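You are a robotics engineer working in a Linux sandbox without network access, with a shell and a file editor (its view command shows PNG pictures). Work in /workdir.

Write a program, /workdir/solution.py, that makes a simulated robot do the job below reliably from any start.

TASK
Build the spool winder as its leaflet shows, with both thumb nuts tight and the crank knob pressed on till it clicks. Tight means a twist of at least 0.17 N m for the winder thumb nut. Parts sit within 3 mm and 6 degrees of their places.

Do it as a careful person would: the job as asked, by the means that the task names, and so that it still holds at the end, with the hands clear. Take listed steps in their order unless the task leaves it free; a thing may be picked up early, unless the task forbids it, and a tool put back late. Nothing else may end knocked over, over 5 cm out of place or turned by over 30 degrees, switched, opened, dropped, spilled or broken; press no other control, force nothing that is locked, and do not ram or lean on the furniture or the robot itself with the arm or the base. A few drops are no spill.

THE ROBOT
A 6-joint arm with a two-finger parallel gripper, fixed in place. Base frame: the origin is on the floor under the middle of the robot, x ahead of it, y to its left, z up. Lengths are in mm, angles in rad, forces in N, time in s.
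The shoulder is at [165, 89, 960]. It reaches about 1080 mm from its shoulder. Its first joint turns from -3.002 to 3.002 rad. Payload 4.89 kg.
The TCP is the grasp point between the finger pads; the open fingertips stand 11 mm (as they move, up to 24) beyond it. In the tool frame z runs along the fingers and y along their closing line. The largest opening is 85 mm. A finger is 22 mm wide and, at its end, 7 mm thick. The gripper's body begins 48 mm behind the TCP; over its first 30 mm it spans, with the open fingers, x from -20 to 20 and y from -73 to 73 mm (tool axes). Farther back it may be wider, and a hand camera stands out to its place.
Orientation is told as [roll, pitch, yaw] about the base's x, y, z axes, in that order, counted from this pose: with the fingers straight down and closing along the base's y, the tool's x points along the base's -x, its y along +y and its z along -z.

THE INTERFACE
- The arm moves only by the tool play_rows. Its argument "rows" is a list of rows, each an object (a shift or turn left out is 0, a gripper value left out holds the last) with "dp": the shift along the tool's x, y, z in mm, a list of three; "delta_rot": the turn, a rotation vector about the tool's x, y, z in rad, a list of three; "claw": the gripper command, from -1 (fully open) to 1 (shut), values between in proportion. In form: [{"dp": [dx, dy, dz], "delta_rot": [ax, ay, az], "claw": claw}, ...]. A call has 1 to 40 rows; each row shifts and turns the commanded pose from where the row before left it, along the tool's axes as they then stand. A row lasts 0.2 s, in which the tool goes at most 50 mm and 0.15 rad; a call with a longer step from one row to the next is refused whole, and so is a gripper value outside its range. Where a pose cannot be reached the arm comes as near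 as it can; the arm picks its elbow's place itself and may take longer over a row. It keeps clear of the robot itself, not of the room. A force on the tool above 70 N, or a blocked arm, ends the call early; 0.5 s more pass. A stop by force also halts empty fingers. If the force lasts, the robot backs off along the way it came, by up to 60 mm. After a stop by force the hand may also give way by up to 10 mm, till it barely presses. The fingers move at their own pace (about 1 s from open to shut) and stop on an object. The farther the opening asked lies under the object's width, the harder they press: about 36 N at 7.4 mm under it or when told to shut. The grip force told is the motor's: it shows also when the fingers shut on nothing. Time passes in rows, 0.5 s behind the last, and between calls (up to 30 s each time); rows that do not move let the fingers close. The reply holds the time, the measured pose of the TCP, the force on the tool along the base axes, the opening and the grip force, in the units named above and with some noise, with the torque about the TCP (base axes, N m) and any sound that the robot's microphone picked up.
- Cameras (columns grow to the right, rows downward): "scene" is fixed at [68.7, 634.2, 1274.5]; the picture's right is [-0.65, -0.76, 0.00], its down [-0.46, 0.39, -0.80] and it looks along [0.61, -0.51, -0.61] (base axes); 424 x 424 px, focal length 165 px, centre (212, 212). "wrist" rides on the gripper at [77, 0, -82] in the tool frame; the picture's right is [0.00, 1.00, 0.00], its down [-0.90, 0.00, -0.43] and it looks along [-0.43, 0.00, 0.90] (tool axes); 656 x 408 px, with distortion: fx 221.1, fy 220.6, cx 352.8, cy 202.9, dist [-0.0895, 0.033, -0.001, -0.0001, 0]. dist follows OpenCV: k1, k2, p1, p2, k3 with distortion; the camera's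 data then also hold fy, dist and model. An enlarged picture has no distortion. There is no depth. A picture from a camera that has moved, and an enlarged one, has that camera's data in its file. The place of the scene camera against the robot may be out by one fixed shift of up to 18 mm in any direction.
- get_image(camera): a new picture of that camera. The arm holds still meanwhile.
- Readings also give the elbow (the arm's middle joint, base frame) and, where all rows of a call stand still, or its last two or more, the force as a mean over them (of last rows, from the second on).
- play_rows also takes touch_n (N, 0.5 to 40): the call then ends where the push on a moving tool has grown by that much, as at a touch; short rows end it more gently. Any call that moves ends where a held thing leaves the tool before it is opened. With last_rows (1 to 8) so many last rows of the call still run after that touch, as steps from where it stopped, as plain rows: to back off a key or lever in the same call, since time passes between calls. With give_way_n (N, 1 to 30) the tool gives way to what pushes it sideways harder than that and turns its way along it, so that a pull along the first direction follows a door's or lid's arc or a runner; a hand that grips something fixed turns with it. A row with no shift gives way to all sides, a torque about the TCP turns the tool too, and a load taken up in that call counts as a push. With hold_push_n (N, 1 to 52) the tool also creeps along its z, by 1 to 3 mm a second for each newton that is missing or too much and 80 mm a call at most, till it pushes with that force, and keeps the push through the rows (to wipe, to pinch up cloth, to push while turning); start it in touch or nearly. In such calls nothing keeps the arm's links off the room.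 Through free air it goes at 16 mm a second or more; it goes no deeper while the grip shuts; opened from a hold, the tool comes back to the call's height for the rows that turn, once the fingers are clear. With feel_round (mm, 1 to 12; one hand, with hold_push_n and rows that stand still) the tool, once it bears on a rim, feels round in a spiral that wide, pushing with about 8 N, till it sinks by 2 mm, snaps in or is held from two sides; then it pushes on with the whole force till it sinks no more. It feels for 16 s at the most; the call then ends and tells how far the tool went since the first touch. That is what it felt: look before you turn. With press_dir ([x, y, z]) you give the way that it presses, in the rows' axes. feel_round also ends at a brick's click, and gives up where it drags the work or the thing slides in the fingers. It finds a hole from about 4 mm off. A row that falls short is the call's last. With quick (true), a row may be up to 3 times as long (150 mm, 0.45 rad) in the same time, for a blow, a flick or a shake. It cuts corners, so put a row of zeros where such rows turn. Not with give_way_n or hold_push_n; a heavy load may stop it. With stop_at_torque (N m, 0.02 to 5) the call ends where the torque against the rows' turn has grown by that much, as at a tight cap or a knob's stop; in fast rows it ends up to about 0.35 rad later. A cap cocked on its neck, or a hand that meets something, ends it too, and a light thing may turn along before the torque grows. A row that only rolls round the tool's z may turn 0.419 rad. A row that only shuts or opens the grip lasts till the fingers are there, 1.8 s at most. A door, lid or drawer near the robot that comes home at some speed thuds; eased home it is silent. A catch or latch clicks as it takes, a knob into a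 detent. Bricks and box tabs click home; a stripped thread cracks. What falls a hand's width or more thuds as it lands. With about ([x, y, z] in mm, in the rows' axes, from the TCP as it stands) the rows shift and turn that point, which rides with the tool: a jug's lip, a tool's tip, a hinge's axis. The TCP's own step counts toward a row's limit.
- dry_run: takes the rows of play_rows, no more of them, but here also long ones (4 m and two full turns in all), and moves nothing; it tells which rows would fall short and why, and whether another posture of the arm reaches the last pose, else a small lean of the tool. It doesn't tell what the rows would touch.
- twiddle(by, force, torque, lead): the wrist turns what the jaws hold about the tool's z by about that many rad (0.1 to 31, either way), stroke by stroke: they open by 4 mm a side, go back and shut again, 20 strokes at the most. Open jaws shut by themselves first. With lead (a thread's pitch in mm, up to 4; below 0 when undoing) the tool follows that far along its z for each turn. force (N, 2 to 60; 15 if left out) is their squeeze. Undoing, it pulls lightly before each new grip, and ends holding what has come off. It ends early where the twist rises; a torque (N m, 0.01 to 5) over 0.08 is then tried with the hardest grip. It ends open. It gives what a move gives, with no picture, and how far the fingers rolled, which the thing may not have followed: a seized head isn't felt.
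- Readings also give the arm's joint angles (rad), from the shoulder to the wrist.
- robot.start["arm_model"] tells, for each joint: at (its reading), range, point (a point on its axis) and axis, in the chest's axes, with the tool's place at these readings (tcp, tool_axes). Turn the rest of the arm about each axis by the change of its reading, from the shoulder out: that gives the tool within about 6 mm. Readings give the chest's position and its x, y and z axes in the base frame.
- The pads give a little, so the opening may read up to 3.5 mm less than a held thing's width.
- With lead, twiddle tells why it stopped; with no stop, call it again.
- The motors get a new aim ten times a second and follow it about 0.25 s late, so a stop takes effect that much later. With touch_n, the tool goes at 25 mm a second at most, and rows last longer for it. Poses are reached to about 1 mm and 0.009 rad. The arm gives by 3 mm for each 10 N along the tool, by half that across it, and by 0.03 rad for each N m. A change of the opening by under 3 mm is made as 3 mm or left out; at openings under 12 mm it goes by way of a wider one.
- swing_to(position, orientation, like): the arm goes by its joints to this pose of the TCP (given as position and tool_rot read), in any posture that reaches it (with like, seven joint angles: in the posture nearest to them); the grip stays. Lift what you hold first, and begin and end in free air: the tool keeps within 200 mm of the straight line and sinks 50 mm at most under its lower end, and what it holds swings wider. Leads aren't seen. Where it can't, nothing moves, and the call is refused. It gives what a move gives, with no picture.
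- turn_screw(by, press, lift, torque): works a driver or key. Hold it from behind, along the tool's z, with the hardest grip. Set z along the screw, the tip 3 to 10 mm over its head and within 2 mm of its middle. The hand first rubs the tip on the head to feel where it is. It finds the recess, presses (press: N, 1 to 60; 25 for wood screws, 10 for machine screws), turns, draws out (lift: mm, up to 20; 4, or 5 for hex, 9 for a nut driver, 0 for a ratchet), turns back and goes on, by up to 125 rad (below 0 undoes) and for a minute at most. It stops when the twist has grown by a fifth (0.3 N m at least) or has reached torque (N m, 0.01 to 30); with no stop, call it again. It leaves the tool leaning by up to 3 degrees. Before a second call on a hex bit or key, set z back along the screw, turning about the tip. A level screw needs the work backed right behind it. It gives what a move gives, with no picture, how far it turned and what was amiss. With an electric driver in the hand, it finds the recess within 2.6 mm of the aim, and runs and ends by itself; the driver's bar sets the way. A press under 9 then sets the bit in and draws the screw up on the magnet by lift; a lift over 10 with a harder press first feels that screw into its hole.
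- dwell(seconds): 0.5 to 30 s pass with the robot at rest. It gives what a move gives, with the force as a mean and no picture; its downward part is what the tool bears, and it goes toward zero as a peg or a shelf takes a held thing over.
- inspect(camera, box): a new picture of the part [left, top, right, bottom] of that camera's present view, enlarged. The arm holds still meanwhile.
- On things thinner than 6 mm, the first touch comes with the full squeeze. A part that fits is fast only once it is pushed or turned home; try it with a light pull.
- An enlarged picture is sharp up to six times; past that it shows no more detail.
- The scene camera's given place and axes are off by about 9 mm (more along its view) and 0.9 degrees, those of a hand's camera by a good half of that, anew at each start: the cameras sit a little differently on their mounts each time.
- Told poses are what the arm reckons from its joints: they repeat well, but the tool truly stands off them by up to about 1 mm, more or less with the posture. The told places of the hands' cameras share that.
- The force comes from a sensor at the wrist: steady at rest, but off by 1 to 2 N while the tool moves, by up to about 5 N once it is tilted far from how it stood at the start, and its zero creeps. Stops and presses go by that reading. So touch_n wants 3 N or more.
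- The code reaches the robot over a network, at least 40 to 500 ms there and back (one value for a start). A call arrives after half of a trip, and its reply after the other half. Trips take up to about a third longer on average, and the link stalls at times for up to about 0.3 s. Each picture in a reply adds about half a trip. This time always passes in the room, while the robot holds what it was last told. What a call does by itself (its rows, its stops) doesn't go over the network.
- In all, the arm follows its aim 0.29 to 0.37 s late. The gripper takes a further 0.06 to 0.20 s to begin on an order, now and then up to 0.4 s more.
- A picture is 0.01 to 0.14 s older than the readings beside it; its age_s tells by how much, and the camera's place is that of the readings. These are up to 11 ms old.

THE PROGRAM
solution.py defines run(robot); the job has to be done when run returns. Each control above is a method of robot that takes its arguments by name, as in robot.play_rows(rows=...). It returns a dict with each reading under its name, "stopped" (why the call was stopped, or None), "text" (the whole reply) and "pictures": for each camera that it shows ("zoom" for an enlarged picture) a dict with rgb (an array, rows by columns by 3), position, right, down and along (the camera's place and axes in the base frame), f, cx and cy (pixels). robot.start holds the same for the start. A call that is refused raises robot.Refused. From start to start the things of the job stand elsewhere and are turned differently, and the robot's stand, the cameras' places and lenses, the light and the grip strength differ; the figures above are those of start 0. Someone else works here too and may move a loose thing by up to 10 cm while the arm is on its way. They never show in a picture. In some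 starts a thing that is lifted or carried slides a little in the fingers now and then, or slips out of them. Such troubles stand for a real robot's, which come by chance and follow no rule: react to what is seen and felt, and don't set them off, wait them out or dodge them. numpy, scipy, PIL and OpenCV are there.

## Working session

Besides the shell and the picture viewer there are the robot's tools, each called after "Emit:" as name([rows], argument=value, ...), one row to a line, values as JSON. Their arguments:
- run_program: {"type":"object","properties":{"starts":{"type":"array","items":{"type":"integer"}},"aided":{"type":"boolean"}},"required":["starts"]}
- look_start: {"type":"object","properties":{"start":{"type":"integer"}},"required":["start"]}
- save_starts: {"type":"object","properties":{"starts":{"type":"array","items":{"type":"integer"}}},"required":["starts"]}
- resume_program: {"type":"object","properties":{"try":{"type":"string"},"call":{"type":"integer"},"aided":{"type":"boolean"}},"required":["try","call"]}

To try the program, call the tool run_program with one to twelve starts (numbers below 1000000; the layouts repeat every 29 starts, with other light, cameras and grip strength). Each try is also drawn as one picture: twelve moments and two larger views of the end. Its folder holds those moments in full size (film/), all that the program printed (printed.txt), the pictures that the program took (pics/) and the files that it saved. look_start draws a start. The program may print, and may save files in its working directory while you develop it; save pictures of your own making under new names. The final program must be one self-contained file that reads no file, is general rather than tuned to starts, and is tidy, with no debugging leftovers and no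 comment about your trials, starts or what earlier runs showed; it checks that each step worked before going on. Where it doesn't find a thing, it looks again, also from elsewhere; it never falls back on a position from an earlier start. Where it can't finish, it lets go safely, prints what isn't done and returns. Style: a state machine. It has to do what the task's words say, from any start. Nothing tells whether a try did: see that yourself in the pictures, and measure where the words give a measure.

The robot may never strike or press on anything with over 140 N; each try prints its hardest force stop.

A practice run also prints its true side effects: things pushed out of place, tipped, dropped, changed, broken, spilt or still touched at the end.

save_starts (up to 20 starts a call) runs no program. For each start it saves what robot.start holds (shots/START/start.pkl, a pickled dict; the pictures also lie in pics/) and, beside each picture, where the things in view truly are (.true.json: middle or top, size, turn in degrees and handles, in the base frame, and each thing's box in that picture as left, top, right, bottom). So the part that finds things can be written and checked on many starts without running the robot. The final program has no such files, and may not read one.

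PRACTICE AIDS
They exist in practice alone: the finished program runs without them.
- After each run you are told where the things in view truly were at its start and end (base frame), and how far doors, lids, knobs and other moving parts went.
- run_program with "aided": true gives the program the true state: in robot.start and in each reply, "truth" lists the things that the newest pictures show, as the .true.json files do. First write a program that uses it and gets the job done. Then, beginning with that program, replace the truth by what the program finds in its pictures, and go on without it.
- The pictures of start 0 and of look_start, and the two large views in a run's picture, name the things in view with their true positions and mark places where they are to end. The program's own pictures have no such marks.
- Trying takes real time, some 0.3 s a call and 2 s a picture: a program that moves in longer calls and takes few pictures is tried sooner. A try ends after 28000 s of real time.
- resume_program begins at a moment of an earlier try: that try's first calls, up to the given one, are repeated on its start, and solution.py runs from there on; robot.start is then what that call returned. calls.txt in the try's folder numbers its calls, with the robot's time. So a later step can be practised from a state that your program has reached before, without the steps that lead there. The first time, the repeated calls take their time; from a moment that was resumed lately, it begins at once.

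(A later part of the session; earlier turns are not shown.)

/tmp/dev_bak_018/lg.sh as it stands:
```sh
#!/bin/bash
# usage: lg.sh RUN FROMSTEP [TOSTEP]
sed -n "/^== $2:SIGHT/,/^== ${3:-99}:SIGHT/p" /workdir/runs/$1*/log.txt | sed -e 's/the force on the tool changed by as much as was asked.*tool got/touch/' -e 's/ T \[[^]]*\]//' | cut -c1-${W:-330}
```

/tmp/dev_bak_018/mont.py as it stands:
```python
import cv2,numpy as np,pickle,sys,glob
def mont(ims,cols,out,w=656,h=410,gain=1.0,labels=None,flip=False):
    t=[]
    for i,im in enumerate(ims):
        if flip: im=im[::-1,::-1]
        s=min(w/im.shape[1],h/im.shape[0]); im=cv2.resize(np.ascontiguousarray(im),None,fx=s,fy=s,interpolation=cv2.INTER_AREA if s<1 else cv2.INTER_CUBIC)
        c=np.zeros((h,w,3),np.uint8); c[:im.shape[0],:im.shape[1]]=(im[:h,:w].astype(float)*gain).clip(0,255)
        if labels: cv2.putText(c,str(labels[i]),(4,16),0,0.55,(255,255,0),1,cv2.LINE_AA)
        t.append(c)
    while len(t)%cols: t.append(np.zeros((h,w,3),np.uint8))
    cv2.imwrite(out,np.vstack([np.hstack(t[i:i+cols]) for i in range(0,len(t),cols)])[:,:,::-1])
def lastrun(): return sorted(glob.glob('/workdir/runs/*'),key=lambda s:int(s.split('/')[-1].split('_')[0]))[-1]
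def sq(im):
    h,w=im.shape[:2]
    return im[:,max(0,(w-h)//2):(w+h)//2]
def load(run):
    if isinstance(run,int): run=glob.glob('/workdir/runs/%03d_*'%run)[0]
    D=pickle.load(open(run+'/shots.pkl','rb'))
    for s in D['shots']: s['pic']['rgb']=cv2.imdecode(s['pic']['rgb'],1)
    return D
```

Emit:
run_program(starts=[1,2,3,4,5,6], aided=true)

```text
start 1: the program ran to its end; ended at 1707 s after 755 calls; force stops 0; side effects: none; picture: runs/022_start1/film.png
truly, at the start (base frame, mm): steel axle middle [901.0, 76.0, 776.0], turned -45.0 degrees; steel axle middle [931.0, 47.0, 776.0], turned -45.0 degrees; gear spacer middle [754.0, 313.0, 746.0], turned -117.0 degrees; bridge pillar middle [820.0, 276.0, 757.0], turned -166.0 degrees; bridge pillar middle [625.0, -72.0, 766.0], turned 62.0 degrees; crank gear middle [408.0, 499.0, 779.0], turned -55.0 degrees; double gear middle [263.0, 457.0, 756.0], turned -52.0 degrees; idler gear middle [546.0, 430.0, 759.0], turned -24.0 degrees; spindle gear middle [317.0, 305.0, 773.0], turned 132.0 degrees; gear bridge middle [532.0, 119.0, 764.0], turned -45.0 degrees; winder crank middle [830.0, 69.0, 763.0], turned 18.0 degrees; spool hub middle [824.0, -95.0, 780.0], turned 6.0 degrees; guide post middle [960.0, 17.0, 810.0], turned -45.0 degrees; guide roller middle [714.0, -160.0, 757.0], turned 60.0 degrees; winder thumb nut middle [682.0, -127.0, 756.0], turned -168.0 degrees; crank knob middle [852.0, -12.0, 759.0], turned -169.0 degrees
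truly, at the end (base frame, mm): steel axle middle [608.0, 221.0, 780.0], turned -29.0 degrees; steel axle middle [649.0, 181.0, 780.0], turned -47.0 degrees; bridge pillar middle [717.0, 112.0, 782.0], turned 78.0 degrees; crank gear middle [568.0, 262.0, 795.0], turned -42.0 degrees; double gear middle [608.0, 221.0, 781.0], turned -85.0 degrees; idler gear middle [649.0, 181.0, 787.0], turned -76.0 degrees; spindle gear middle [679.0, 151.0, 801.0], turned 111.0 degrees; gear bridge middle [621.0, 208.0, 804.0], turned -45.0 degrees; winder crank middle [580.0, 251.0, 824.0], turned -42.0 degrees; spool hub middle [679.0, 151.0, 841.0], turned 21.0 degrees; guide post middle [658.0, 253.0, 812.0], turned -30.0 degrees; guide roller middle [658.0, 253.0, 860.0], turned 105.0 degrees; winder thumb nut middle [525.0, 304.0, 816.0], turned -1.0 degrees; winder thumb nut middle [717.0, 112.0, 816.0], turned -163.0 degrees; crank knob middle [595.0, 238.0, 836.0], turned -51.0 degrees; winder base middle [631.0, 217.0, 786.0], turned -45.0 degrees
A thumb nut bears a twist of 0.27 N m.
A thumb nut bears a twist of 0.31 N m.
The spool winder is built.
calls 755 pics 187 clock 1706.4 real 1483

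start 2: the program ran to its end; ended at 1887 s after 881 calls; force stops 0; side effects: none; picture: runs/022_start2/film.png
truly, at the start (base frame, mm): steel axle middle [841.0, 65.0, 776.0], turned -45.0 degrees; steel axle middle [871.0, 35.0, 776.0], turned -45.0 degrees; steel axle middle [901.0, 6.0, 776.0], turned -45.0 degrees; steel axle middle [931.0, -24.0, 776.0], turned -45.0 degrees; bridge pillar middle [1002.0, 108.0, 757.0], turned 93.0 degrees; bridge pillar middle [911.0, 142.0, 757.0], turned 133.0 degrees; crank gear middle [406.0, 468.0, 779.0], turned 71.0 degrees; double gear middle [308.0, 380.0, 765.0], turned 114.0 degrees; idler gear middle [551.0, 339.0, 759.0], turned -137.0 degrees; spindle gear middle [322.0, 221.0, 773.0], turned -160.0 degrees; gear bridge middle [532.0, 49.0, 764.0], turned -45.0 degrees; winder crank middle [656.0, -132.0, 763.0], turned -45.0 degrees; spool hub middle [757.0, -124.0, 780.0], turned -141.0 degrees; guide post middle [960.0, -54.0, 810.0], turned -45.0 degrees; guide roller middle [699.0, -185.0, 757.0], turned 137.0 degrees; winder thumb nut middle [760.0, 175.0, 756.0], turned 91.0 degrees
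truly, at the end (base frame, mm): steel axle middle [606.0, 151.0, 780.0], turned -39.0 degrees; steel axle middle [647.0, 111.0, 780.0], turned -34.0 degrees; gear spacer middle [647.0, 110.0, 771.0], turned -129.0 degrees; bridge pillar middle [715.0, 42.0, 782.0], turned 77.0 degrees; crank gear middle [566.0, 192.0, 795.0], turned 48.0 degrees; double gear middle [606.0, 151.0, 781.0], turned 80.0 degrees; idler gear middle [647.0, 111.0, 787.0], turned -179.0 degrees; spindle gear middle [677.0, 80.0, 801.0], turned -168.0 degrees; gear bridge middle [620.0, 137.0, 804.0], turned -45.0 degrees; winder crank middle [577.0, 180.0, 824.0], turned -43.0 degrees; spool hub middle [677.0, 80.0, 841.0], turned -167.0 degrees; guide post middle [656.0, 183.0, 812.0], turned -30.0 degrees; guide roller middle [656.0, 183.0, 860.0], turned 168.0 degrees; winder thumb nut middle [524.0, 234.0, 816.0], turned 76.0 degrees; winder thumb nut middle [716.0, 41.0, 816.0], turned -102.0 degrees; crank knob middle [593.0, 166.0, 836.0], turned -171.0 degrees
Setback in FIT: the arm stopped on its way: stopped in row 6: the held thing left the tool; the commanded pose is now the measured one
Setback in PICK: the double gear is no longer where it was measured
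No double gear is seen where one was taken to be.
Setback in CHECK: the bridge stands 5.3 mm off its seat
A thumb nut bears a twist of 0.26 N m.
A thumb nut bears a twist of 0.25 N m.
The spool winder is built.
calls 881 pics 206 clock 1886.7 real 1745

start 3: the program ran to its end; ended at 2465 s after 1133 calls; force stops 0; side effects: none; picture: runs/022_start3/film.png
truly, at the start (base frame, mm): steel axle middle [806.0, 171.0, 776.0], turned -45.0 degrees; steel axle middle [836.0, 141.0, 776.0], turned -45.0 degrees; gear spacer middle [640.0, 371.0, 755.0], turned -108.0 degrees; gear spacer middle [879.0, 20.0, 755.0], turned 174.0 degrees; bridge pillar middle [699.0, -151.0, 766.0], turned -129.0 degrees; crank gear middle [380.0, 566.0, 779.0], turned 53.0 degrees; double gear middle [256.0, 498.0, 761.0], turned 110.0 degrees; idler gear middle [494.0, 459.0, 759.0], turned 0.0 degrees; spindle gear middle [308.0, 359.0, 773.0], turned 36.0 degrees; gear bridge middle [497.0, 155.0, 764.0], turned -45.0 degrees; winder crank middle [702.0, 317.0, 763.0], turned -168.0 degrees; spool hub middle [706.0, -46.0, 780.0], turned 32.0 degrees; guide post middle [925.0, 52.0, 810.0], turned -45.0 degrees; guide roller middle [909.0, 218.0, 748.0], turned -15.0 degrees; winder thumb nut middle [762.0, 277.0, 749.0], turned 131.0 degrees; winder thumb nut middle [420.0, 115.0, 751.0], turned -152.0 degrees
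truly, at the end (base frame, mm): steel axle middle [613.0, 216.0, 780.0], turned -31.0 degrees; crank gear middle [532.0, 297.0, 795.0], turned 53.0 degrees; double gear middle [573.0, 257.0, 781.0], turned -15.0 degrees; idler gear middle [612.0, 216.0, 787.0], turned 0.0 degrees; spindle gear middle [643.0, 186.0, 801.0], turned -8.0 degrees; gear bridge middle [586.0, 243.0, 804.0], turned -45.0 degrees; winder crank middle [545.0, 288.0, 824.0], turned -36.0 degrees; spool hub middle [643.0, 186.0, 841.0], turned 84.0 degrees; guide post middle [623.0, 289.0, 812.0], turned -133.0 degrees; guide roller middle [909.0, 218.0, 748.0], turned -15.0 degrees; winder thumb nut middle [490.0, 340.0, 816.0], turned 171.0 degrees; crank knob middle [562.0, 276.0, 836.0], turned 111.0 degrees; winder base middle [596.0, 252.0, 786.0], turned -45.0 degrees; winder kit board middle [566.0, 221.0, 751.0], turned -45.0 degrees; towel middle [753.0, 430.0, 767.0], its own corners [[711.0, 388.0, 741.0], [804.0, 382.0, 759.0], [724.0, 370.0, 790.0], [671.0, 522.0, 741.0]], 22% lying open
Setback in CHECK: the bridge stands 10.7 mm off its seat
Setback in CHECK: the bridge stands 10.9 mm off its seat
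A thumb nut bears a twist of 0.30 N m.
A thumb nut bears a twist of 0.32 N m.
Setback in CHECK: the crank knob is not seen on its seat
No crank knob is seen where one was taken to be.
No crank knob is seen where one was taken to be.
No crank knob is seen where one was taken to be.
No crank knob is seen where one was taken to be.
No crank knob is seen where one was taken to be.
No crank knob is seen where one was taken to be.
No crank knob is seen where one was taken to be.
No crank knob is seen where one was taken to be.
No pillar is seen where one was taken to be.
No pillar is seen where one was taken to be.
No crank knob is seen where one was taken to be.
No pillar is seen where one was taken to be.
No crank knob is seen where one was taken to be.
Not done: crank knob, guide roller
calls 1133 pics 340 clock 2464.5 real 2077

start 4: the program ran to its end; ended at 1855 s after 815 calls; force stops 0; side effects: none; picture: runs/022_start4/film.png
truly, at the start (base frame, mm): steel axle middle [675.0, 691.0, 776.0], turned 0.0 degrees; gear spacer middle [391.0, 684.0, 755.0], turned 49.0 degrees; gear spacer middle [514.0, 389.0, 755.0], turned -155.0 degrees; bridge pillar middle [695.0, 743.0, 749.0], turned -1.0 degrees; bridge pillar middle [723.0, 556.0, 766.0], turned 69.0 degrees; crank gear middle [-6.0, 632.0, 779.0], turned 18.0 degrees; double gear middle [44.0, 502.0, 765.0], turned 0.0 degrees; idler gear middle [96.0, 685.0, 759.0], turned -145.0 degrees; spindle gear middle [-42.0, 466.0, 773.0], turned 90.0 degrees; gear bridge middle [342.0, 461.0, 764.0], turned 0.0 degrees; winder crank middle [602.0, 478.0, 763.0], turned -79.0 degrees; spool hub middle [608.0, 567.0, 780.0], turned 2.0 degrees; guide post middle [717.0, 691.0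, 810.0], turned 0.0 degrees; guide roller middle [720.0, 377.0, 753.0], turned 145.0 degrees; winder thumb nut middle [283.0, 749.0, 747.0], turned -22.0 degrees; winder thumb nut middle [682.0, 578.0, 756.0], turned 5.0 degrees
truly, at the end (base frame, mm): steel axle middle [323.0, 586.0, 780.0], turned 15.0 degrees; steel axle middle [380.0, 586.0, 780.0], turned 0.0 degrees; gear spacer middle [381.0, 586.0, 771.0], turned 20.0 degrees; bridge pillar middle [478.0, 585.0, 782.0], turned 84.0 degrees; crank gear middle [265.0, 586.0, 795.0], turned 0.0 degrees; double gear middle [323.0, 586.0, 781.0], turned -4.0 degrees; idler gear middle [380.0, 586.0, 787.0], turned 165.0 degrees; spindle gear middle [423.0, 586.0, 801.0], turned 39.0 degrees; gear bridge middle [341.0, 586.0, 804.0], turned 0.0 degrees; winder crank middle [282.0, 586.0, 824.0], turned 0.0 degrees; spool hub middle [423.0, 586.0, 841.0], turned 37.0 degrees; guide post middle [336.0, 644.0, 812.0], turned -144.0 degrees; guide roller middle [336.0, 644.0, 860.0], turned 114.0 degrees; winder thumb nut middle [206.0, 586.0, 816.0], turned -75.0 degrees; winder thumb nut middle [478.0, 585.0, 816.0], turned -19.0 degrees; crank knob middle [302.0, 586.0, 836.0], turned -162.0 degrees
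Setback in CHECK: the bridge stands 10.3 mm off its seat
A thumb nut bears a twist of 0.28 N m.
A thumb nut bears a twist of 0.31 N m.
The spool winder is built.
calls 815 pics 199 clock 1854.7 real 1530

start 5: the program ran to its end; ended at 981 s after 472 calls; force stops 0; side effects: none; picture: runs/022_start5/film.png
truly, at the start (base frame, mm): steel axle middle [912.0, 136.0, 776.0], turned -45.0 degrees; gear spacer middle [956.0, 182.0, 746.0], turned 2.0 degrees; gear spacer middle [740.0, -109.0, 755.0], turned -179.0 degrees; bridge pillar middle [1009.0, 113.0, 749.0], turned -42.0 degrees; crank gear middle [473.0, 514.0, 779.0], turned 18.0 degrees; double gear middle [351.0, 416.0, 765.0], turned -134.0 degrees; idler gear middle [462.0, 332.0, 759.0], turned -103.0 degrees; spindle gear middle [535.0, 365.0, 773.0], turned 40.0 degrees; gear bridge middle [603.0, 119.0, 764.0], turned -45.0 degrees; winder crank middle [797.0, -27.0, 763.0], turned 56.0 degrees; spool hub middle [849.0, -112.0, 780.0], turned -45.0 degrees; guide post middle [1031.0, 17.0, 810.0], turned -45.0 degrees; guide roller middle [619.0, -14.0, 753.0], turned -90.0 degrees; winder thumb nut middle [868.0, 242.0, 749.0], turned 9.0 degrees; winder base middle [701.0, 216.0, 786.0], turned -45.0 degrees; winder kit board middle [672.0, 185.0, 751.0], turned -45.0 degrees
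truly, at the end (base frame, mm): bridge pillar middle [1103.0, 134.0, 757.0], turned 124.0 degrees; spindle gear middle [749.0, 151.0, 801.0], turned 14.0 degrees; gear bridge middle [603.0, 120.0, 764.0], turned -45.0 degrees; spool hub middle [849.0, -112.0, 780.0], turned -45.0 degrees; winder thumb nut middle [868.0, 243.0, 749.0], turned 9.0 degrees; teal t-shirt middle [1274.0, -2.0, 775.0], its own corners (two of the hem, then the upper outer ends) [[1334.0, -27.0, 741.0], [1265.0, -24.0, 741.0], [1206.0, 82.0, 741.0], [1284.0, 43.0, 741.0]], the middle of its top edge [1278.0, 25.0, 816.0], 17% lying open; winder leaflet middle [1168.0, 343.0, 873.0], turned -46.0 degrees; folded teal t-shirt middle [1062.0, -198.0, 771.0], turned -44.0 degrees; folded teal t-shirt middle [1065.0, -189.0, 750.0], turned -46.0 degrees; towel middle [859.0, 395.0, 767.0], its own corners [[817.0, 353.0, 741.0], [910.0, 347.0, 759.0], [830.0, 335.0, 790.0], [777.0, 487.0, 741.0]], 22% lying open; winder base middle [701.0, 216.0, 786.0], turned -45.0 degrees
Setback in MAKE_ROOM: the hand has no room to take or fit the pillar
Setback in MAKE_ROOM: the hand has no room to take or fit the pillar
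Setback in MAKE_ROOM: the hand has no room to take or fit the pillar
Setback in MAKE_ROOM: the hand has no room to take or fit the pillar
Setback in MAKE_ROOM: the hand has no room to take or fit the pillar
Setback in MAKE_ROOM: the hand has no room to take or fit the pillar
Setback in MAKE_ROOM: the hand has no room to take or fit the pillar
Not done: pillar, bridge, thumb nut, thumb nut, crank, spool hub, guide post, crank knob, guide roller
calls 472 pics 131 clock 980.4 real 695

start 6: the program ran to its end; ended at 1939 s after 875 calls; force stops 0; side effects: none; picture: runs/022_start6/film.png
truly, at the start (base frame, mm): steel axle middle [907.0, 0.0, 776.0], turned -45.0 degrees; steel axle middle [936.0, -30.0, 776.0], turned -45.0 degrees; steel axle middle [966.0, -59.0, 776.0], turned -45.0 degrees; gear spacer middle [824.0, -289.0, 755.0], turned 140.0 degrees; crank gear middle [407.0, 464.0, 774.0], turned 44.0 degrees; double gear middle [401.0, 279.0, 765.0], turned -57.0 degrees; idler gear middle [429.0, 161.0, 759.0], turned 157.0 degrees; spindle gear middle [507.0, 390.0, 773.0], turned 166.0 degrees; gear bridge middle [568.0, 13.0, 764.0], turned -45.0 degrees; winder crank middle [733.0, -163.0, 763.0], turned 138.0 degrees; spool hub middle [946.0, 140.0, 771.0], turned -24.0 degrees; guide post middle [996.0, -89.0, 810.0], turned -45.0 degrees; guide roller middle [792.0, -187.0, 757.0], turned -131.0 degrees; winder thumb nut middle [854.0, -33.0, 756.0], turned 73.0 degrees; winder thumb nut middle [920.0, -185.0, 756.0], turned -135.0 degrees; crank knob middle [843.0, -193.0, 759.0], turned 62.0 degrees
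truly, at the end (base frame, mm): steel axle middle [643.0, 115.0, 780.0], turned -33.0 degrees; steel axle middle [683.0, 74.0, 780.0], turned -34.0 degrees; crank gear middle [602.0, 155.0, 795.0], turned 39.0 degrees; double gear middle [643.0, 115.0, 781.0], turned -42.0 degrees; idler gear middle [683.0, 74.0, 787.0], turned 73.0 degrees; spindle gear middle [713.0, 44.0, 801.0], turned 175.0 degrees; gear bridge middle [656.0, 101.0, 804.0], turned -45.0 degrees; winder crank middle [612.0, 142.0, 824.0], turned -51.0 degrees; spool hub middle [713.0, 44.0, 841.0], turned 85.0 degrees; guide post middle [693.0, 147.0, 812.0], turned -30.0 degrees; guide roller middle [792.0, -187.0, 757.0], turned -131.0 degrees; winder thumb nut middle [560.0, 198.0, 816.0], turned 60.0 degrees; crank knob middle [625.0, 126.0, 836.0], turned -164.0 degrees; winder base middle [666.0, 110.0, 786.0], turned -45.0 degrees; winder kit board middle [637.0, 79.0, 751.0], turned -45.0 degrees; towel middle [824.0, 289.0, 767.0], its own corners [[781.0, 247.0, 741.0], [875.0, 241.0, 759.0], [795.0, 229.0, 790.0], [742.0, 380.0, 741.0]], 22% lying open
Setback in CHECK: the bridge stands 10.0 mm off its seat
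A thumb nut bears a twist of 0.26 N m.
A thumb nut bears a twist of 0.22 N m.
Setback in PICK: the crank is no longer where it was measured
No crank is seen where one was taken to be.
Setback in CHECK: the crank knob stands 3.8 mm off its seat
Setback in CHECK: the crank knob stands 4.1 mm off its seat
Setback in CHECK: the crank knob stands 4.0 mm off its seat
Setback in CHECK: the crank knob stands 3.9 mm off its seat
Setback in CHECK: the crank knob stands 3.9 mm off its seat
Setback in CHECK: the crank knob stands 3.9 mm off its seat
Setback in CHECK: the crank knob stands 3.6 mm off its seat
Setback in CHECK: the crank knob stands 4.0 mm off its seat
Setback in CHECK: the crank knob stands 3.9 mm off its seat
Setback in CHECK: the crank knob stands 4.1 mm off its seat
Setback in CHECK: the crank knob stands 4.0 mm off its seat
Setback in CHECK: the crank knob stands 3.7 mm off its seat
Setback in CHECK: the crank knob stands 4.0 mm off its seat
Setback in CHECK: the crank knob stands 4.2 mm off its seat
Not done: crank knob, guide roller
calls 875 pics 220 clock 1939.4 real 1642
```

```bash
cd /workdir; cat dev/lg.sh; W=150 dev/lg.sh 022_start3 12 12; W=150 dev/lg.sh 022_start3 15 18 | head -120
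```

```text
#!/bin/bash
# usage: lg.sh RUN FROMSTEP [TOSTEP]
sed -n "/^== $2:SIGHT/,/^== ${3:-99}:SIGHT/p" /workdir/runs/$1/log.txt | sed -e 's/the force on the tool changed by as much as was asked.*tool got/touch/' -e 's/ T \[[^]]*\]//' | cut -c1-${W:-330}
== 12:SIGHT bridge call 465 clock 845.1 real 665
sight q 0.65 [0.09 0.14 0.08] spin -0
sight q 0.61 [-0.06 -0.33 -0.05] spin 0
locate bridge 2 False q 0.74 lead 0.22 tilt 0
plan bridge cost 0.69 slant 0 lean 0 0  open 50.0 50.0 drop 0.0 
last look q 0.73 share 0.81 [ 0.02  0.76 -0.16]
   grip F [-0.5  0.4 -0.7] op 38.1 t 882.2 
in hand q 0.49 share 0.65 [-0.12 -0.49  0.09] [-0.1  0.  -0. ]
aim [ 0.28  0.17 28.11]
   lower gap 10.2 F [ 0.   0.  -1.6] op 38.1 t 892.7 stopped in row 15: touch
   lower gap 10.2 F [-1.  -0.1 -0.7] op 38.1 t 894.8 stopped in row 7: touch
on seat q 0.70 [ 0.57 -0.55 10.67] tilt 1.7
Setback in CHECK: the bridge stands 10.7 mm off its seat
== 12:RECOVER bridge call 499 clock 905.8 real 707
locate bridge 2 False q 0.66 lead 0.22 tilt 2
plan bridge cost 0.70 slant 0 lean 2 0  open 50.0 50.0 drop 0.0 
last look q 0.70 share 0.75 [ 0.24  0.51 -0.3 ]
   grip F [ 0.   0.2 -0.7] op 38.1 t 924.7 
in hand q 0.54 share 0.65 [ 0.11 -0.56  0.53] [-0.1 -0.1 -0.4]
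aim [ 0.14 -0.34 28.13]
   lower gap 9.7 F [-0.3  0.1 -0.8] op 38.1 t 935.1 stopped in row 15: touch
   lower gap 9.7 F [-1.  -0.1  1.3] op 38.1 t 937.1 stopped in row 7: touch
on seat q 0.69 [ 0.02 -0.44 10.87] tilt 0.9
Setback in CHECK: the bridge stands 10.9 mm off its seat
== 12:RECOVER bridge call 526 clock 948.0 real 742
locate bridge 2 False q 0.67 lead 0.22 tilt 1
plan bridge cost 0.70 slant 0 lean 1 0  open 50.0 50.0 drop 0.0 
last look q 0.69 share 0.75 [ 0.22  0.58 -0.31]
   grip F [-0.   0.5 -0.7] op 38.1 t 966.6 
in hand q 0.50 share 0.65 [ 0.16 -0.75  0.24] [ 0.1  0.1 -0.3]
aim [-0.16 -0.61 27.44]
   lower gap 0.2 F [-0.3  0.9 -0.1] op 38.1 t 977.0 
on seat q 0.61 [ 0.28 -0.35  0.56] tilt 0.4
== 13:SIGHT thumb nut call 551 clock 987.2 real 775
sight q 0.73 [ 0.2  -0.02 -0.02] spin -0
locate thumb nut 2 False q 0.38 lead 0.08 tilt 42
locate thumb nut 2 True q 0.54 lead 0.13 tilt 49
plan thumb nut cost 1.44 slant 40 lean 9 40  open 33.0 36.0 drop 0.0 
last look q 0.47 share 1.00 [-0.04 -0.36  0.02]
   grip F [-0.   0.4 -0.7] op 23.6 t 1018.8 
in hand q 0.50 share 0.86 [0.76 0.44 0.86] [ 0.  -1.5  0. ]
aim [ 0.17 -0.04 17.73]
   lower gap 7.5 F [-0.3  0.8 -0.8] op 23.6 t 1030.7 stopped in row 10: touch
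   twiddle from 7.5 to 6.6 F [-0.4  0.  -0.7] op 35.3 t 1104.2 fingers rolled: 18.675 | strokes: 7
   twiddle from 5.0 to 2.3 F [-0.2  0.5 -0.9] op 35.6 t 1180.5 fingers rolled: 18.675 | strokes: 7
   twiddle from 2.5 to 3.0 F [-0.4  0.4 -0.9] op 36.3 t 1208.2 fingers rolled: 0.524 | strokes: 2 | stopped: the twist at the wrist rose to the torque
twists [0.0, 0.3] rest 0.01 op 23.9
A thumb nut bears a twist of 0.30 N m.
on seat q 0.54 [0.   0.07 0.1 ] tilt 1.1
== 14:SIGHT thumb nut call 601 clock 1221.4 real 1023
sight q 0.70 [-0.21  0.08  0.02] spin -0
locate thumb nut 2 False q 0.49 lead 0.11 tilt 18
plan thumb nut cost 1.11 slant 0 lean 18 0  open 33.0 36.0 drop 0.0 
last look q 0.51 share 1.00 [-0.14 -0.32 -0.03]
   grip F [-0.4  0.3 -0.2] op 23.9 t 1249.2 
in hand q 0.55 share 0.85 [ 0.09 -0.25  0.21] [ 0.1  1.4 -0. ]
aim [ 0.02  0.04 18.76]
   lower gap 5.8 F [-0.1 -0.6 -1. ] op 23.9 t 1259.5 stopped in row 11: touch
   twiddle from 5.8 to 2.9 F [-0.2  0.6 -1.2] op 35.6 t 1329.2 fingers rolled: 18.5 | strokes: 7
   twiddle from 3.3 to 1.7 F [-0.2 -0.  -1.3] op 35.6 t 1404.5 fingers rolled: 18.5 | strokes: 7
   twiddle from 0.8 to 0.5 F [-0.6  0.2 -1.2] op 35.6 t 1432.3 fingers rolled: 0.698 | strokes: 2 | stopped: the twist at the wrist rose to the torque
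twists [0.0, 0.15, 0.32] rest 0.02 op 23.6
A thumb nut bears a twist of 0.32 N m.
on seat q 0.51 [-0.1   0.33 -0.19] tilt 2.0
== 15:SIGHT crank call 648 clock 1445.6 real 1256
sight q 0.63 [-0.16  0.27 -0.25] spin 91
locate crank 2 False q 0.58 lead 0.40 tilt 0
plan crank cost 0.74 slant 0 lean 0 0  open 38.0 38.0 drop 0.0 
last look q 0.61 share 1.00 [-0.26  0.01 -0.02]
   grip F [-0.6  0.5 -0.9] op 25.7 t 1472.8 
in hand q 0.41 share 0.89 [-1.38  0.81 -0.59] [-0.3 -1.9 -0.3]
aim [ 0.1   0.15 19.25]
   lower gap 0.9 F [-1.3  0.1  4.5] op 25.7 t 1487.6 
   swing -0.05 F [-1.4  0.   3.5] op 25.7 t 1488.7 
on seat q 0.63 [-0.84 -0.33  0.85] tilt 2.6
== 16:SIGHT spool hub call 679 clock 1500.1 real 1293
sight q 0.56 [-0.16  0.32 -0.25] spin 0
locate spool hub 2 False q 0.68 lead 0.48 tilt 0
plan spool hub cost 0.52 slant 0 lean 0 0  open 64.0 64.0 drop 0.0 
last look q 0.65 share 1.00 [-0.09  0.22 -0.09]
   grip F [-0.2  0.2 -0.9] op 52.1 t 1530.3 
in hand q 0.60 share 0.92 [-0.55 -0.12  0.53] [0.1 0.8 0. ]
aim [ 0.14 -0.51 18.13]
   lower gap 13.6 F [-0.3 -0.1 -0.2] op 52.1 t 1540.1 stopped in row 7: touch
   bear gap 13.3 F [-0.9 -0.2  1.1] op 52.1 t 1541.4 
   bear gap 12.7 F [-0.4 -0.1  1.5] op 52.1 t 1542.7 
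   bear gap 11.7 F [-0.1  0.5  1.4] op 52.1 t 1544.0 
   lower gap 11.6 F [-0.3  0.4  0.9] op 52.1 t 1546.2 stopped in row 8: touch
   bear gap 9.2 F [-0.2  0.5 -1.3] op 52.1 t 1547.5 
   lower gap -0.5 F [-0.2 -0.1  3.8] op 52.1 t 1550.6 
on seat q 0.60 [-0.38  0.37  0.11] tilt 0.4
== 17:SIGHT guide post call 716 clock 1560.5 real 1345
sight q 0.68 [ 0.11 -0.   -0.16] spin -0
locate guide post 2 False q 0.58 lead 0.13 tilt 90
plan guide post cost 2.04 slant 40 lean 50 40  open 28.0 28.0 drop 0.0 
last look q 0.49 share 1.00 [ 0.67  0.85 -0.  ]
   grip F [-0.1 -0.2 -1.4] op 15.5 t 1590.1 
in hand q 0.61 share 0.87 [-0.11 -0.25  0.77] [-0.2  0.6 -0. ]
aim [ 0.31  0.69 14.17]
   lower gap -0.1 F [-1.1 -1.3  1.5] op 15.5 t 1606.0 
   lower gap -0.3 F [-1.3 -1.6 12.9] op 15.5 t 1608.4 
on seat q 0.60 [-0.8  -1.86  0.11] tilt 0.2
== 18:SIGHT crank knob call 750 clock 1618.5 real 1387
sight q 0.57 [ 0.06  0.14 -0.22] spin 0
locate crank knob 2 False q 0.44 lead 0.17 tilt 87
plan crank knob cost 1.64 slant 50 lean 37 50  open 32.5 32.5 drop 0.0 
last look q 0.23 share 1.00 [0.01 0.49 0.04]
   grip F [-1.7 -1.2 -0.2] op 20.5 t 1646.9 
in hand q 0.35 share 1.00 [0.34 0.2  7.3 ] [ 0.1 16.8  0. ]
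aim [-0.26  0.32 19.88]
   lower gap 14.2 F [-1.8 -0.3  0. ] op 20.5 t 1661.5 stopped in row 8: touch
   lower gap 14.1 F [-1.5 -0.3  0.4] op 20.5 t 1663.5 stopped in row 7: touch
   bear gap 10.0 F [-1.2 -1.1  7.2] op 20.5 t 1680.8 the tool went since the first touch: [5.1, -7.5, -4.6]
   lower gap 10.0 F [-1.5 -0.3  0.2] op 20.5 t 1682.2 stopped in row 4: touch
   lower gap 5.7 F [-2.3 -0.8  2.6] op 20.5 t 1687.4 stopped in row 23: touch
   press F [-1.2  0.4  2.4] op 0.0 t 1704.6 heard: snap | stopped in row 37: touch
on seat q 0.18 [-3.48  0.91 12.49] tilt 4.2
on seat q 0.18 [-4.99  2.46  9.75] tilt 4.3
Setback in CHECK: the crank knob is not seen on its seat
== 18:RECOVER crank knob call 790 clock 1719.6 real 1529
locate crank knob 2 False q 0.21 lead 0.01 tilt 4
locate crank knob 2 True q 0.27 lead 0.03 tilt 10
locate crank knob 3 False q 0.24 lead 0.06 tilt 4
locate crank knob 3 True q 0.26 lead 0.05 tilt 9
locate crank knob 4 False q 0.40 lead 0.22 tilt 2
locate crank knob 4 True q 0.25 lead 0.06 tilt 8
No crank knob is seen where one was taken to be.
== 18:SEARCH crank knob call 799 clock 1744.0 real 1551
adopt crank knob 0.28 [-112.   19.   63.] tilt 22
locate crank knob 2 False q 0.08 lead 0.00 tilt 158
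locate crank knob 2 True q 0.12 lead 0.02 tilt 131
No crank knob is seen where one was taken to be.
== 18:SEARCH crank knob call 815 clock 1784.9 real 1584
adopt crank knob 0.27 [120.  31.  15.] tilt 0
locate pillar 2 False q 0.17 lead 0.03 tilt 1
locate pillar 2 True q 0.16 lead 0.00 tilt 15
No crank knob is seen where one was taken to be.
== 18:SEARCH crank knob call 848 clock 1853.2 real 1633
== 18:SURVEY crank knob call 848 clock 1853.2 real 1633
adopt crank knob 0.29 [133.  33.  56.] tilt 88
survey 20
locate crank knob 2 False q 0.10 lead 0.00 tilt 89
locate pillar 2 True q 0.15 lead 0.00 tilt 30
No crank knob is seen where one was taken to be.
== 18:SEARCH crank knob call 882 clock 1924.1 real 1685
adopt crank knob 0.28 [17. 29. 38.] tilt 2
locate crank knob 2 False q 0.13 lead 0.02 tilt 1
locate pillar 2 True q 0.18 lead 0.02 tilt 80
No crank knob is seen where one was taken to be.
== 18:SEARCH crank knob call 898 clock 1964.3 real 1718
adopt crank knob 0.23 [37. 35. 34.] tilt 85
locate crank knob 2 False q 0.10 lead 0.01 tilt 85
locate crank knob 2 True q 0.14 lead 0.01 tilt 150
No crank knob is seen where one was taken to be.
== 18:SEARCH crank knob call 931 clock 2027.0 real 1762
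== 18:SURVEY crank knob call 931 clock 2027.0 real 1762
adopt crank knob 0.29 [-102.  -36.   26.] tilt 0
survey 20
locate crank knob 2 False q 0.10 lead 0.01 tilt 0
locate pillar 2 True q 0.13 lead 0.00 tilt 14
No crank knob is seen where one was taken to be.
== 18:SEARCH crank knob call 964 clock 2095.6 real 1815
adopt crank knob 0.28 [120.  28.  60.] tilt 1
locate crank knob 2 False q 0.13 lead 0.06 tilt 179
locate crank knob 2 True q 0.14 lead 0.01 tilt 28
No crank knob is seen where one was taken to be.
== 18:SEARCH crank knob call 980 clock 2132.1 real 1839
adopt pillar 0.25 [-104.   32.   30.] tilt 21
locate crank knob 2 False q 0.12 lead 0.04 tilt 162
locate crank knob 2 True q 0.15 lead 0.01 tilt 166
No pillar is seen where one was taken to be.
== 18:SEARCH crank knob call 1013 clock 2199.1 real 1882
== 18:SURVEY crank knob call 1013 clock 2199.1 real 1882
adopt pillar 0.28 [-116.   29.   18.] tilt 52
survey 20
locate crank knob 2 False q 0.15 lead 0.03 tilt 125
locate pillar 2 True q 0.21 lead 0.02 tilt 15
locate pillar 3 False q 0.11 lead 0.01 tilt 52
locate pillar 3 True q 0.19 lead 0.00 tilt 13
locate pillar 4 False q 0.10 lead 0.00 tilt 52
locate pillar 4 True q 0.18 lead 0.04 tilt 60
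No pillar is seen where one was taken to be.
== 18:SEARCH crank knob call 1050 clock 2284.4 real 1952
adopt crank knob 0.22 [-98. -26.  60.] tilt 0
locate crank knob 2 False q 0.09 lead 0.02 tilt 179
locate crank knob 2 True q 0.09 lead 0.01 tilt 166
No crank knob is seen where one was taken to be.
== 18:SEARCH crank knob call 1066 clock 2325.9 real 1982
adopt pillar 0.22 [134.  30.  13.] tilt 75
locate pillar 2 False q 0.15 lead 0.01 tilt 77
locate crank knob 2 True q 0.17 lead 0.00 tilt 161
No pillar is seen where one was taken to be.
== 18:SEARCH crank knob call 1099 clock 2390.5 real 2026
== 18:SURVEY crank knob call 1099 clock 2390.5 real 2026
adopt crank knob 0.26 [20. 27. 63.] tilt 23
survey 20
locate crank knob 2 False q 0.15 lead 0.04 tilt 157
locate crank knob 2 True q 0.19 lead 0.03 tilt 133
No crank knob is seen where one was taken to be.
== 18:LEAVE crank knob call 1132 clock 2458.1 real 2075
Not done: crank knob, guide roller
calls 1133 pics 340 clock 2464.5 real 2077
== 15:SIGHT crank call 648 clock 1445.6 real 1256
sight q 0.63 [-0.16  0.27 -0.25] spin 91
locate crank 2 False q 0.58 lead 0.40 tilt 0
plan crank cost 0.74 slant 0 lean 0 0  open 38.0 38.0 drop 0.0 
last look q 0.61 share 1.00 [-0.26  0.01 -0.02]
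   grip F [-0.6  0.5 -0.9] op 25.7 t 1472.8 
in hand q 0.41 share 0.89 [-1.38  0.81 -0.59] [-0.3 -1.9 -0.3]
aim [ 0.1   0.15 19.25]
   lower gap 0.9 F [-1.3  0.1  4.5] op 25.7 t 1487.6 
   swing -0.05 F [-1.4  0.   3.5] op 25.7 t 1488.7 
on seat q 0.63 [-0.84 -0.33  0.85] tilt 2.6
== 16:SIGHT spool hub call 679 clock 1500.1 real 1293
sight q 0.56 [-0.16  0.32 -0.25] spin 0
locate spool hub 2 False q 0.68 lead 0.48 tilt 0
plan spool hub cost 0.52 slant 0 lean 0 0  open 64.0 64.0 drop 0.0 
last look q 0.65 share 1.00 [-0.09  0.22 -0.09]
   grip F [-0.2  0.2 -0.9] op 52.1 t 1530.3 
in hand q 0.60 share 0.92 [-0.55 -0.12  0.53] [0.1 0.8 0. ]
aim [ 0.14 -0.51 18.13]
   lower gap 13.6 F [-0.3 -0.1 -0.2] op 52.1 t 1540.1 stopped in row 7: touch
   bear gap 13.3 F [-0.9 -0.2  1.1] op 52.1 t 1541.4 
   bear gap 12.7 F [-0.4 -0.1  1.5] op 52.1 t 1542.7 
   bear gap 11.7 F [-0.1  0.5  1.4] op 52.1 t 1544.0 
   lower gap 11.6 F [-0.3  0.4  0.9] op 52.1 t 1546.2 stopped in row 8: touch
   bear gap 9.2 F [-0.2  0.5 -1.3] op 52.1 t 1547.5 
   lower gap -0.5 F [-0.2 -0.1  3.8] op 52.1 t 1550.6 
on seat q 0.60 [-0.38  0.37  0.11] tilt 0.4
== 17:SIGHT guide post call 716 clock 1560.5 real 1345
sight q 0.68 [ 0.11 -0.   -0.16] spin -0
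locate guide post 2 False q 0.58 lead 0.13 tilt 90
plan guide post cost 2.04 slant 40 lean 50 40  open 28.0 28.0 drop 0.0 
last look q 0.49 share 1.00 [ 0.67  0.85 -0.  ]
   grip F [-0.1 -0.2 -1.4] op 15.5 t 1590.1 
in hand q 0.61 share 0.87 [-0.11 -0.25  0.77] [-0.2  0.6 -0. ]
aim [ 0.31  0.69 14.17]
   lower gap -0.1 F [-1.1 -1.3  1.5] op 15.5 t 1606.0 
   lower gap -0.3 F [-1.3 -1.6 12.9] op 15.5 t 1608.4 
on seat q 0.60 [-0.8  -1.86  0.11] tilt 0.2
== 18:SIGHT crank knob call 750 clock 1618.5 real 1387
```

```bash
cd /workdir; W=150 dev/lg.sh 022_start6 15 18 | head -90; cat dev/ov.py
```

```text
== 15:SIGHT crank call 653 clock 1512.2 real 1299
sight q 0.60 [-0.06 -0.53 -0.2 ] spin 3
locate crank 2 False q 0.63 lead 0.48 tilt 0
plan crank cost 0.77 slant 0 lean 0 0  open 38.0 38.0 drop 0.0 
last look q 0.07 share 1.00 [-0.03 -0.02 -0.  ]
Setback in PICK: the crank is no longer where it was measured
== 15:RECOVER crank call 665 clock 1534.2 real 1311
locate crank 2 False q 0.08 lead 0.00 tilt 1
locate crank 2 True q 0.09 lead 0.00 tilt 19
No crank is seen where one was taken to be.
== 15:SEARCH crank call 670 clock 1542.2 real 1318
adopt crank 0.63 [239. -63.  -2.] tilt 0
locate crank 2 False q 0.63 lead 0.47 tilt 0
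plan crank cost 0.77 slant 0 lean 0 0  open 38.0 38.0 drop 0.0 
last look q 0.63 share 1.00 [ 0.02 -0.04  0.14]
   grip F [-0.8  0.2 -0.4] op 25.5 t 1580.9 
in hand q 0.52 share 0.88 [1.   0.8  0.52] [-0.2 -0.8 -0.5]
aim [ 0.23  0.32 18.86]
   lower gap -0.2 F [-0.8 -0.2  0. ] op 25.5 t 1596.8 stopped in row 14: touch
   swing -0.04 F [-1.   0.3 -0.4] op 25.5 t 1597.9 
on seat q 0.65 [-0.35 -0.33  0.38] tilt 2.5
== 16:SIGHT spool hub call 706 clock 1609.7 real 1361
sight q 0.55 [-0.47 -0.39 -0.03] spin -1
locate spool hub 2 False q 0.59 lead 0.36 tilt 0
plan spool hub cost 0.67 slant 0 lean 0 0  open 64.0 64.0 drop 0.0 
last look q 0.57 share 1.00 [-0.15  0.02 -0.25]
   grip F [-0.3 -0.5  1.3] op 52.0 t 1640.2 
in hand q 0.62 share 0.93 [-0.34 -0.58  0.37] [-0.1  0.6 -0. ]
aim [-0.31  0.53 18.71]
   lower gap 12.7 F [-0.5  0.3  0.5] op 52.0 t 1650.7 stopped in row 8: touch
   bear gap 12.6 F [-1.3 -0.1  3.9] op 52.0 t 1652.1 
   bear gap 12.7 F [-0.7 -0.2  2.2] op 52.0 t 1653.4 
   bear gap 12.7 F [-0.6 -0.2  2.3] op 52.0 t 1654.8 
   bear gap 12.7 F [-2.5 -1.5  4.4] op 52.0 t 1656.2 
   bear gap 12.9 F [-0.6 -0.5  2.4] op 52.0 t 1657.6 
   bear gap 12.9 F [-0.4 -1.9  4.5] op 52.0 t 1659.0 
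   bear gap 13.1 F [-0.7 -0.3  4.5] op 52.0 t 1660.3 
   bear gap 13.3 F [-0.8 -0.7  4.5] op 52.0 t 1661.7 
   bear gap 13.6 F [-0.5  0.   2.3] op 52.0 t 1663.1 
   bear gap 13.3 F [-0.4 -0.3  2.3] op 52.0 t 1664.5 
   bear gap 12.5 F [-0.4 -0.1  1.8] op 52.0 t 1665.8 
   bear gap 11.3 F [-0.6 -0.1 -0.7] op 52.0 t 1667.2 
   lower gap -0.3 F [-1.6 -0.3  6.5] op 52.0 t 1670.8 
on seat q 0.69 [-0.28 -0.59 -0.1 ] tilt 0.3
== 17:SIGHT guide post call 749 clock 1682.8 real 1452
sight q 0.62 [-0.14 -0.41 -0.29] spin -0
locate guide post 2 False q 0.59 lead 0.08 tilt 0
plan guide post cost 0.87 slant 20 lean 20 20  open 28.0 28.0 drop 0.0 
last look q 0.64 share 0.93 [-0.35  0.15  0.03]
   grip F [ 0.  -0.4  0.3] op 16.0 t 1721.7 
in hand q 0.61 share 0.87 [ 0.27 -0.81  0.12] [-0.6 -0.4 -0. ]
aim [-1.09  0.23 14.5 ]
   lower gap -0.1 F [-0.3 -0.6  3.5] op 16.0 t 1734.3 
   lower gap -0.2 F [-2.3 -0.1 14.8] op 16.0 t 1736.9 
on seat q 0.64 [-0.2  -0.53 -0.16] tilt 0.0
== 18:SIGHT crank knob call 782 clock 1746.9 real 1508
import sys; sys.path.insert(0,'/workdir/dev')
from mont import *
import time,glob
for _f in sorted(glob.glob('/workdir/dev/p[0-9a-z]_*.py')): exec(compile(open(_f).read(),_f,'exec'))
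def pics_of(D,tag=None):
    m=Pose(*D['m'])
    return [Picture(s['pic'],m,D['gains'],s['op']) for s in D['shots'] if tag is None or s['tag']==tag]
def overlay(shape,pose,pic,k=2,blockers=(),crop=True,gain=1.2):
    im=cv2.resize((pic.rgb*gain).clip(0,255).astype(np.uint8),None,fx=k,fy=k,interpolation=cv2.INTER_CUBIC)
    if pose is not None:
      e=Edges(shape,pose,pic,blockers)
      for q,kind in zip(e.pixels,e.kinds):
        cv2.circle(im,tuple(int(v) for v in np.rint(((q+0.5)*k-0.5)*8)),12,[(0,255,0),(0,255,255),(255,255,0)][int(kind)],-1,cv2.LINE_AA,3)
    return sq(im) if crop else im
def ortho(pics,kit,z,x=(-520,520),y=(-260,320),k=1.6):
    xs=np.arange(x[0],x[1],1/k); ys=np.arange(y[1],y[0],-1/k)
    P=kit.apply(np.stack([*np.meshgrid(xs,ys),np.full((len(ys),len(xs)),z)],-1))
    out=np.zeros(P.shape,np.float32); best=np.full(P.shape[:2],-1e9)
    for p in pics:
        q=p.project(P); w=np.minimum(q,p.size-q).min(-1)/p.size[1]; m=(w>best)&(w>0)
        im=cv2.remap(p.rgb,q[...,0].astype(np.float32),q[...,1].astype(np.float32),cv2.INTER_CUBIC)
        out[m]=im[m]; best[m]=w[m]
    return out.clip(0,255).astype(np.uint8)
def recal(D):
    kit=Pose(*D['kit'])
    sg=[(p,plate_holes_in(p,kit)) for p in pics_of(D,'calib')+pics_of(D,'tile') if p.contains(p.project(kit.apply(PLATE_HOLES)),10).sum()>=4]
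    m,kit,r=adjust([s for s in sg if s[1] is not None],kit); D['m']=(m.p,m.R); D['kit']=(kit.p,kit.R); return D
def LOG(*a): print(*a)
def tagged(D,*tags):
    m=Pose(*D['m'])
    return [(s['tag'],Picture(s['pic'],m,D['gains'],s['op'])) for s in D['shots'] if any(s['tag']==t or (t.endswith(':') and s['tag'].startswith(t)) or (t.startswith(':') and s['tag'].endswith(t)) for t in tags)]
KINDS={k.name:k for k in STOCK}
def world_at(D,tag,nth=0,kin=None):
    st=[s for s in D['states'] if s[0]==tag][nth]
    w=World(kin,Pose(*D['kit'])); w.cloths=np.full(Terrain.SIZE,TABLE,np.float32); w.parts=[Part(KINDS[n],Pose(p,R),pl) for n,p,R,pl in st[2]]; return w
def view(run,*tags,cols=4,w=330,h=300,out='/tmp/v.png',crop=True):
    D=load(run); T=tagged(D,*tags)
    mont([(sq if crop else (lambda x:x))((p.rgb*1.15).clip(0,255).astype(np.uint8)) for t,p in T],cols,out,w,h,labels=[t for t,p in T]); print(len(T))
def last_state_pose(D,tag,kind):
    return [Pose(p,R) for n,p,R,pl in [s for s in D['states'] if s[0]==tag][0][2] if n==kind.name]
```

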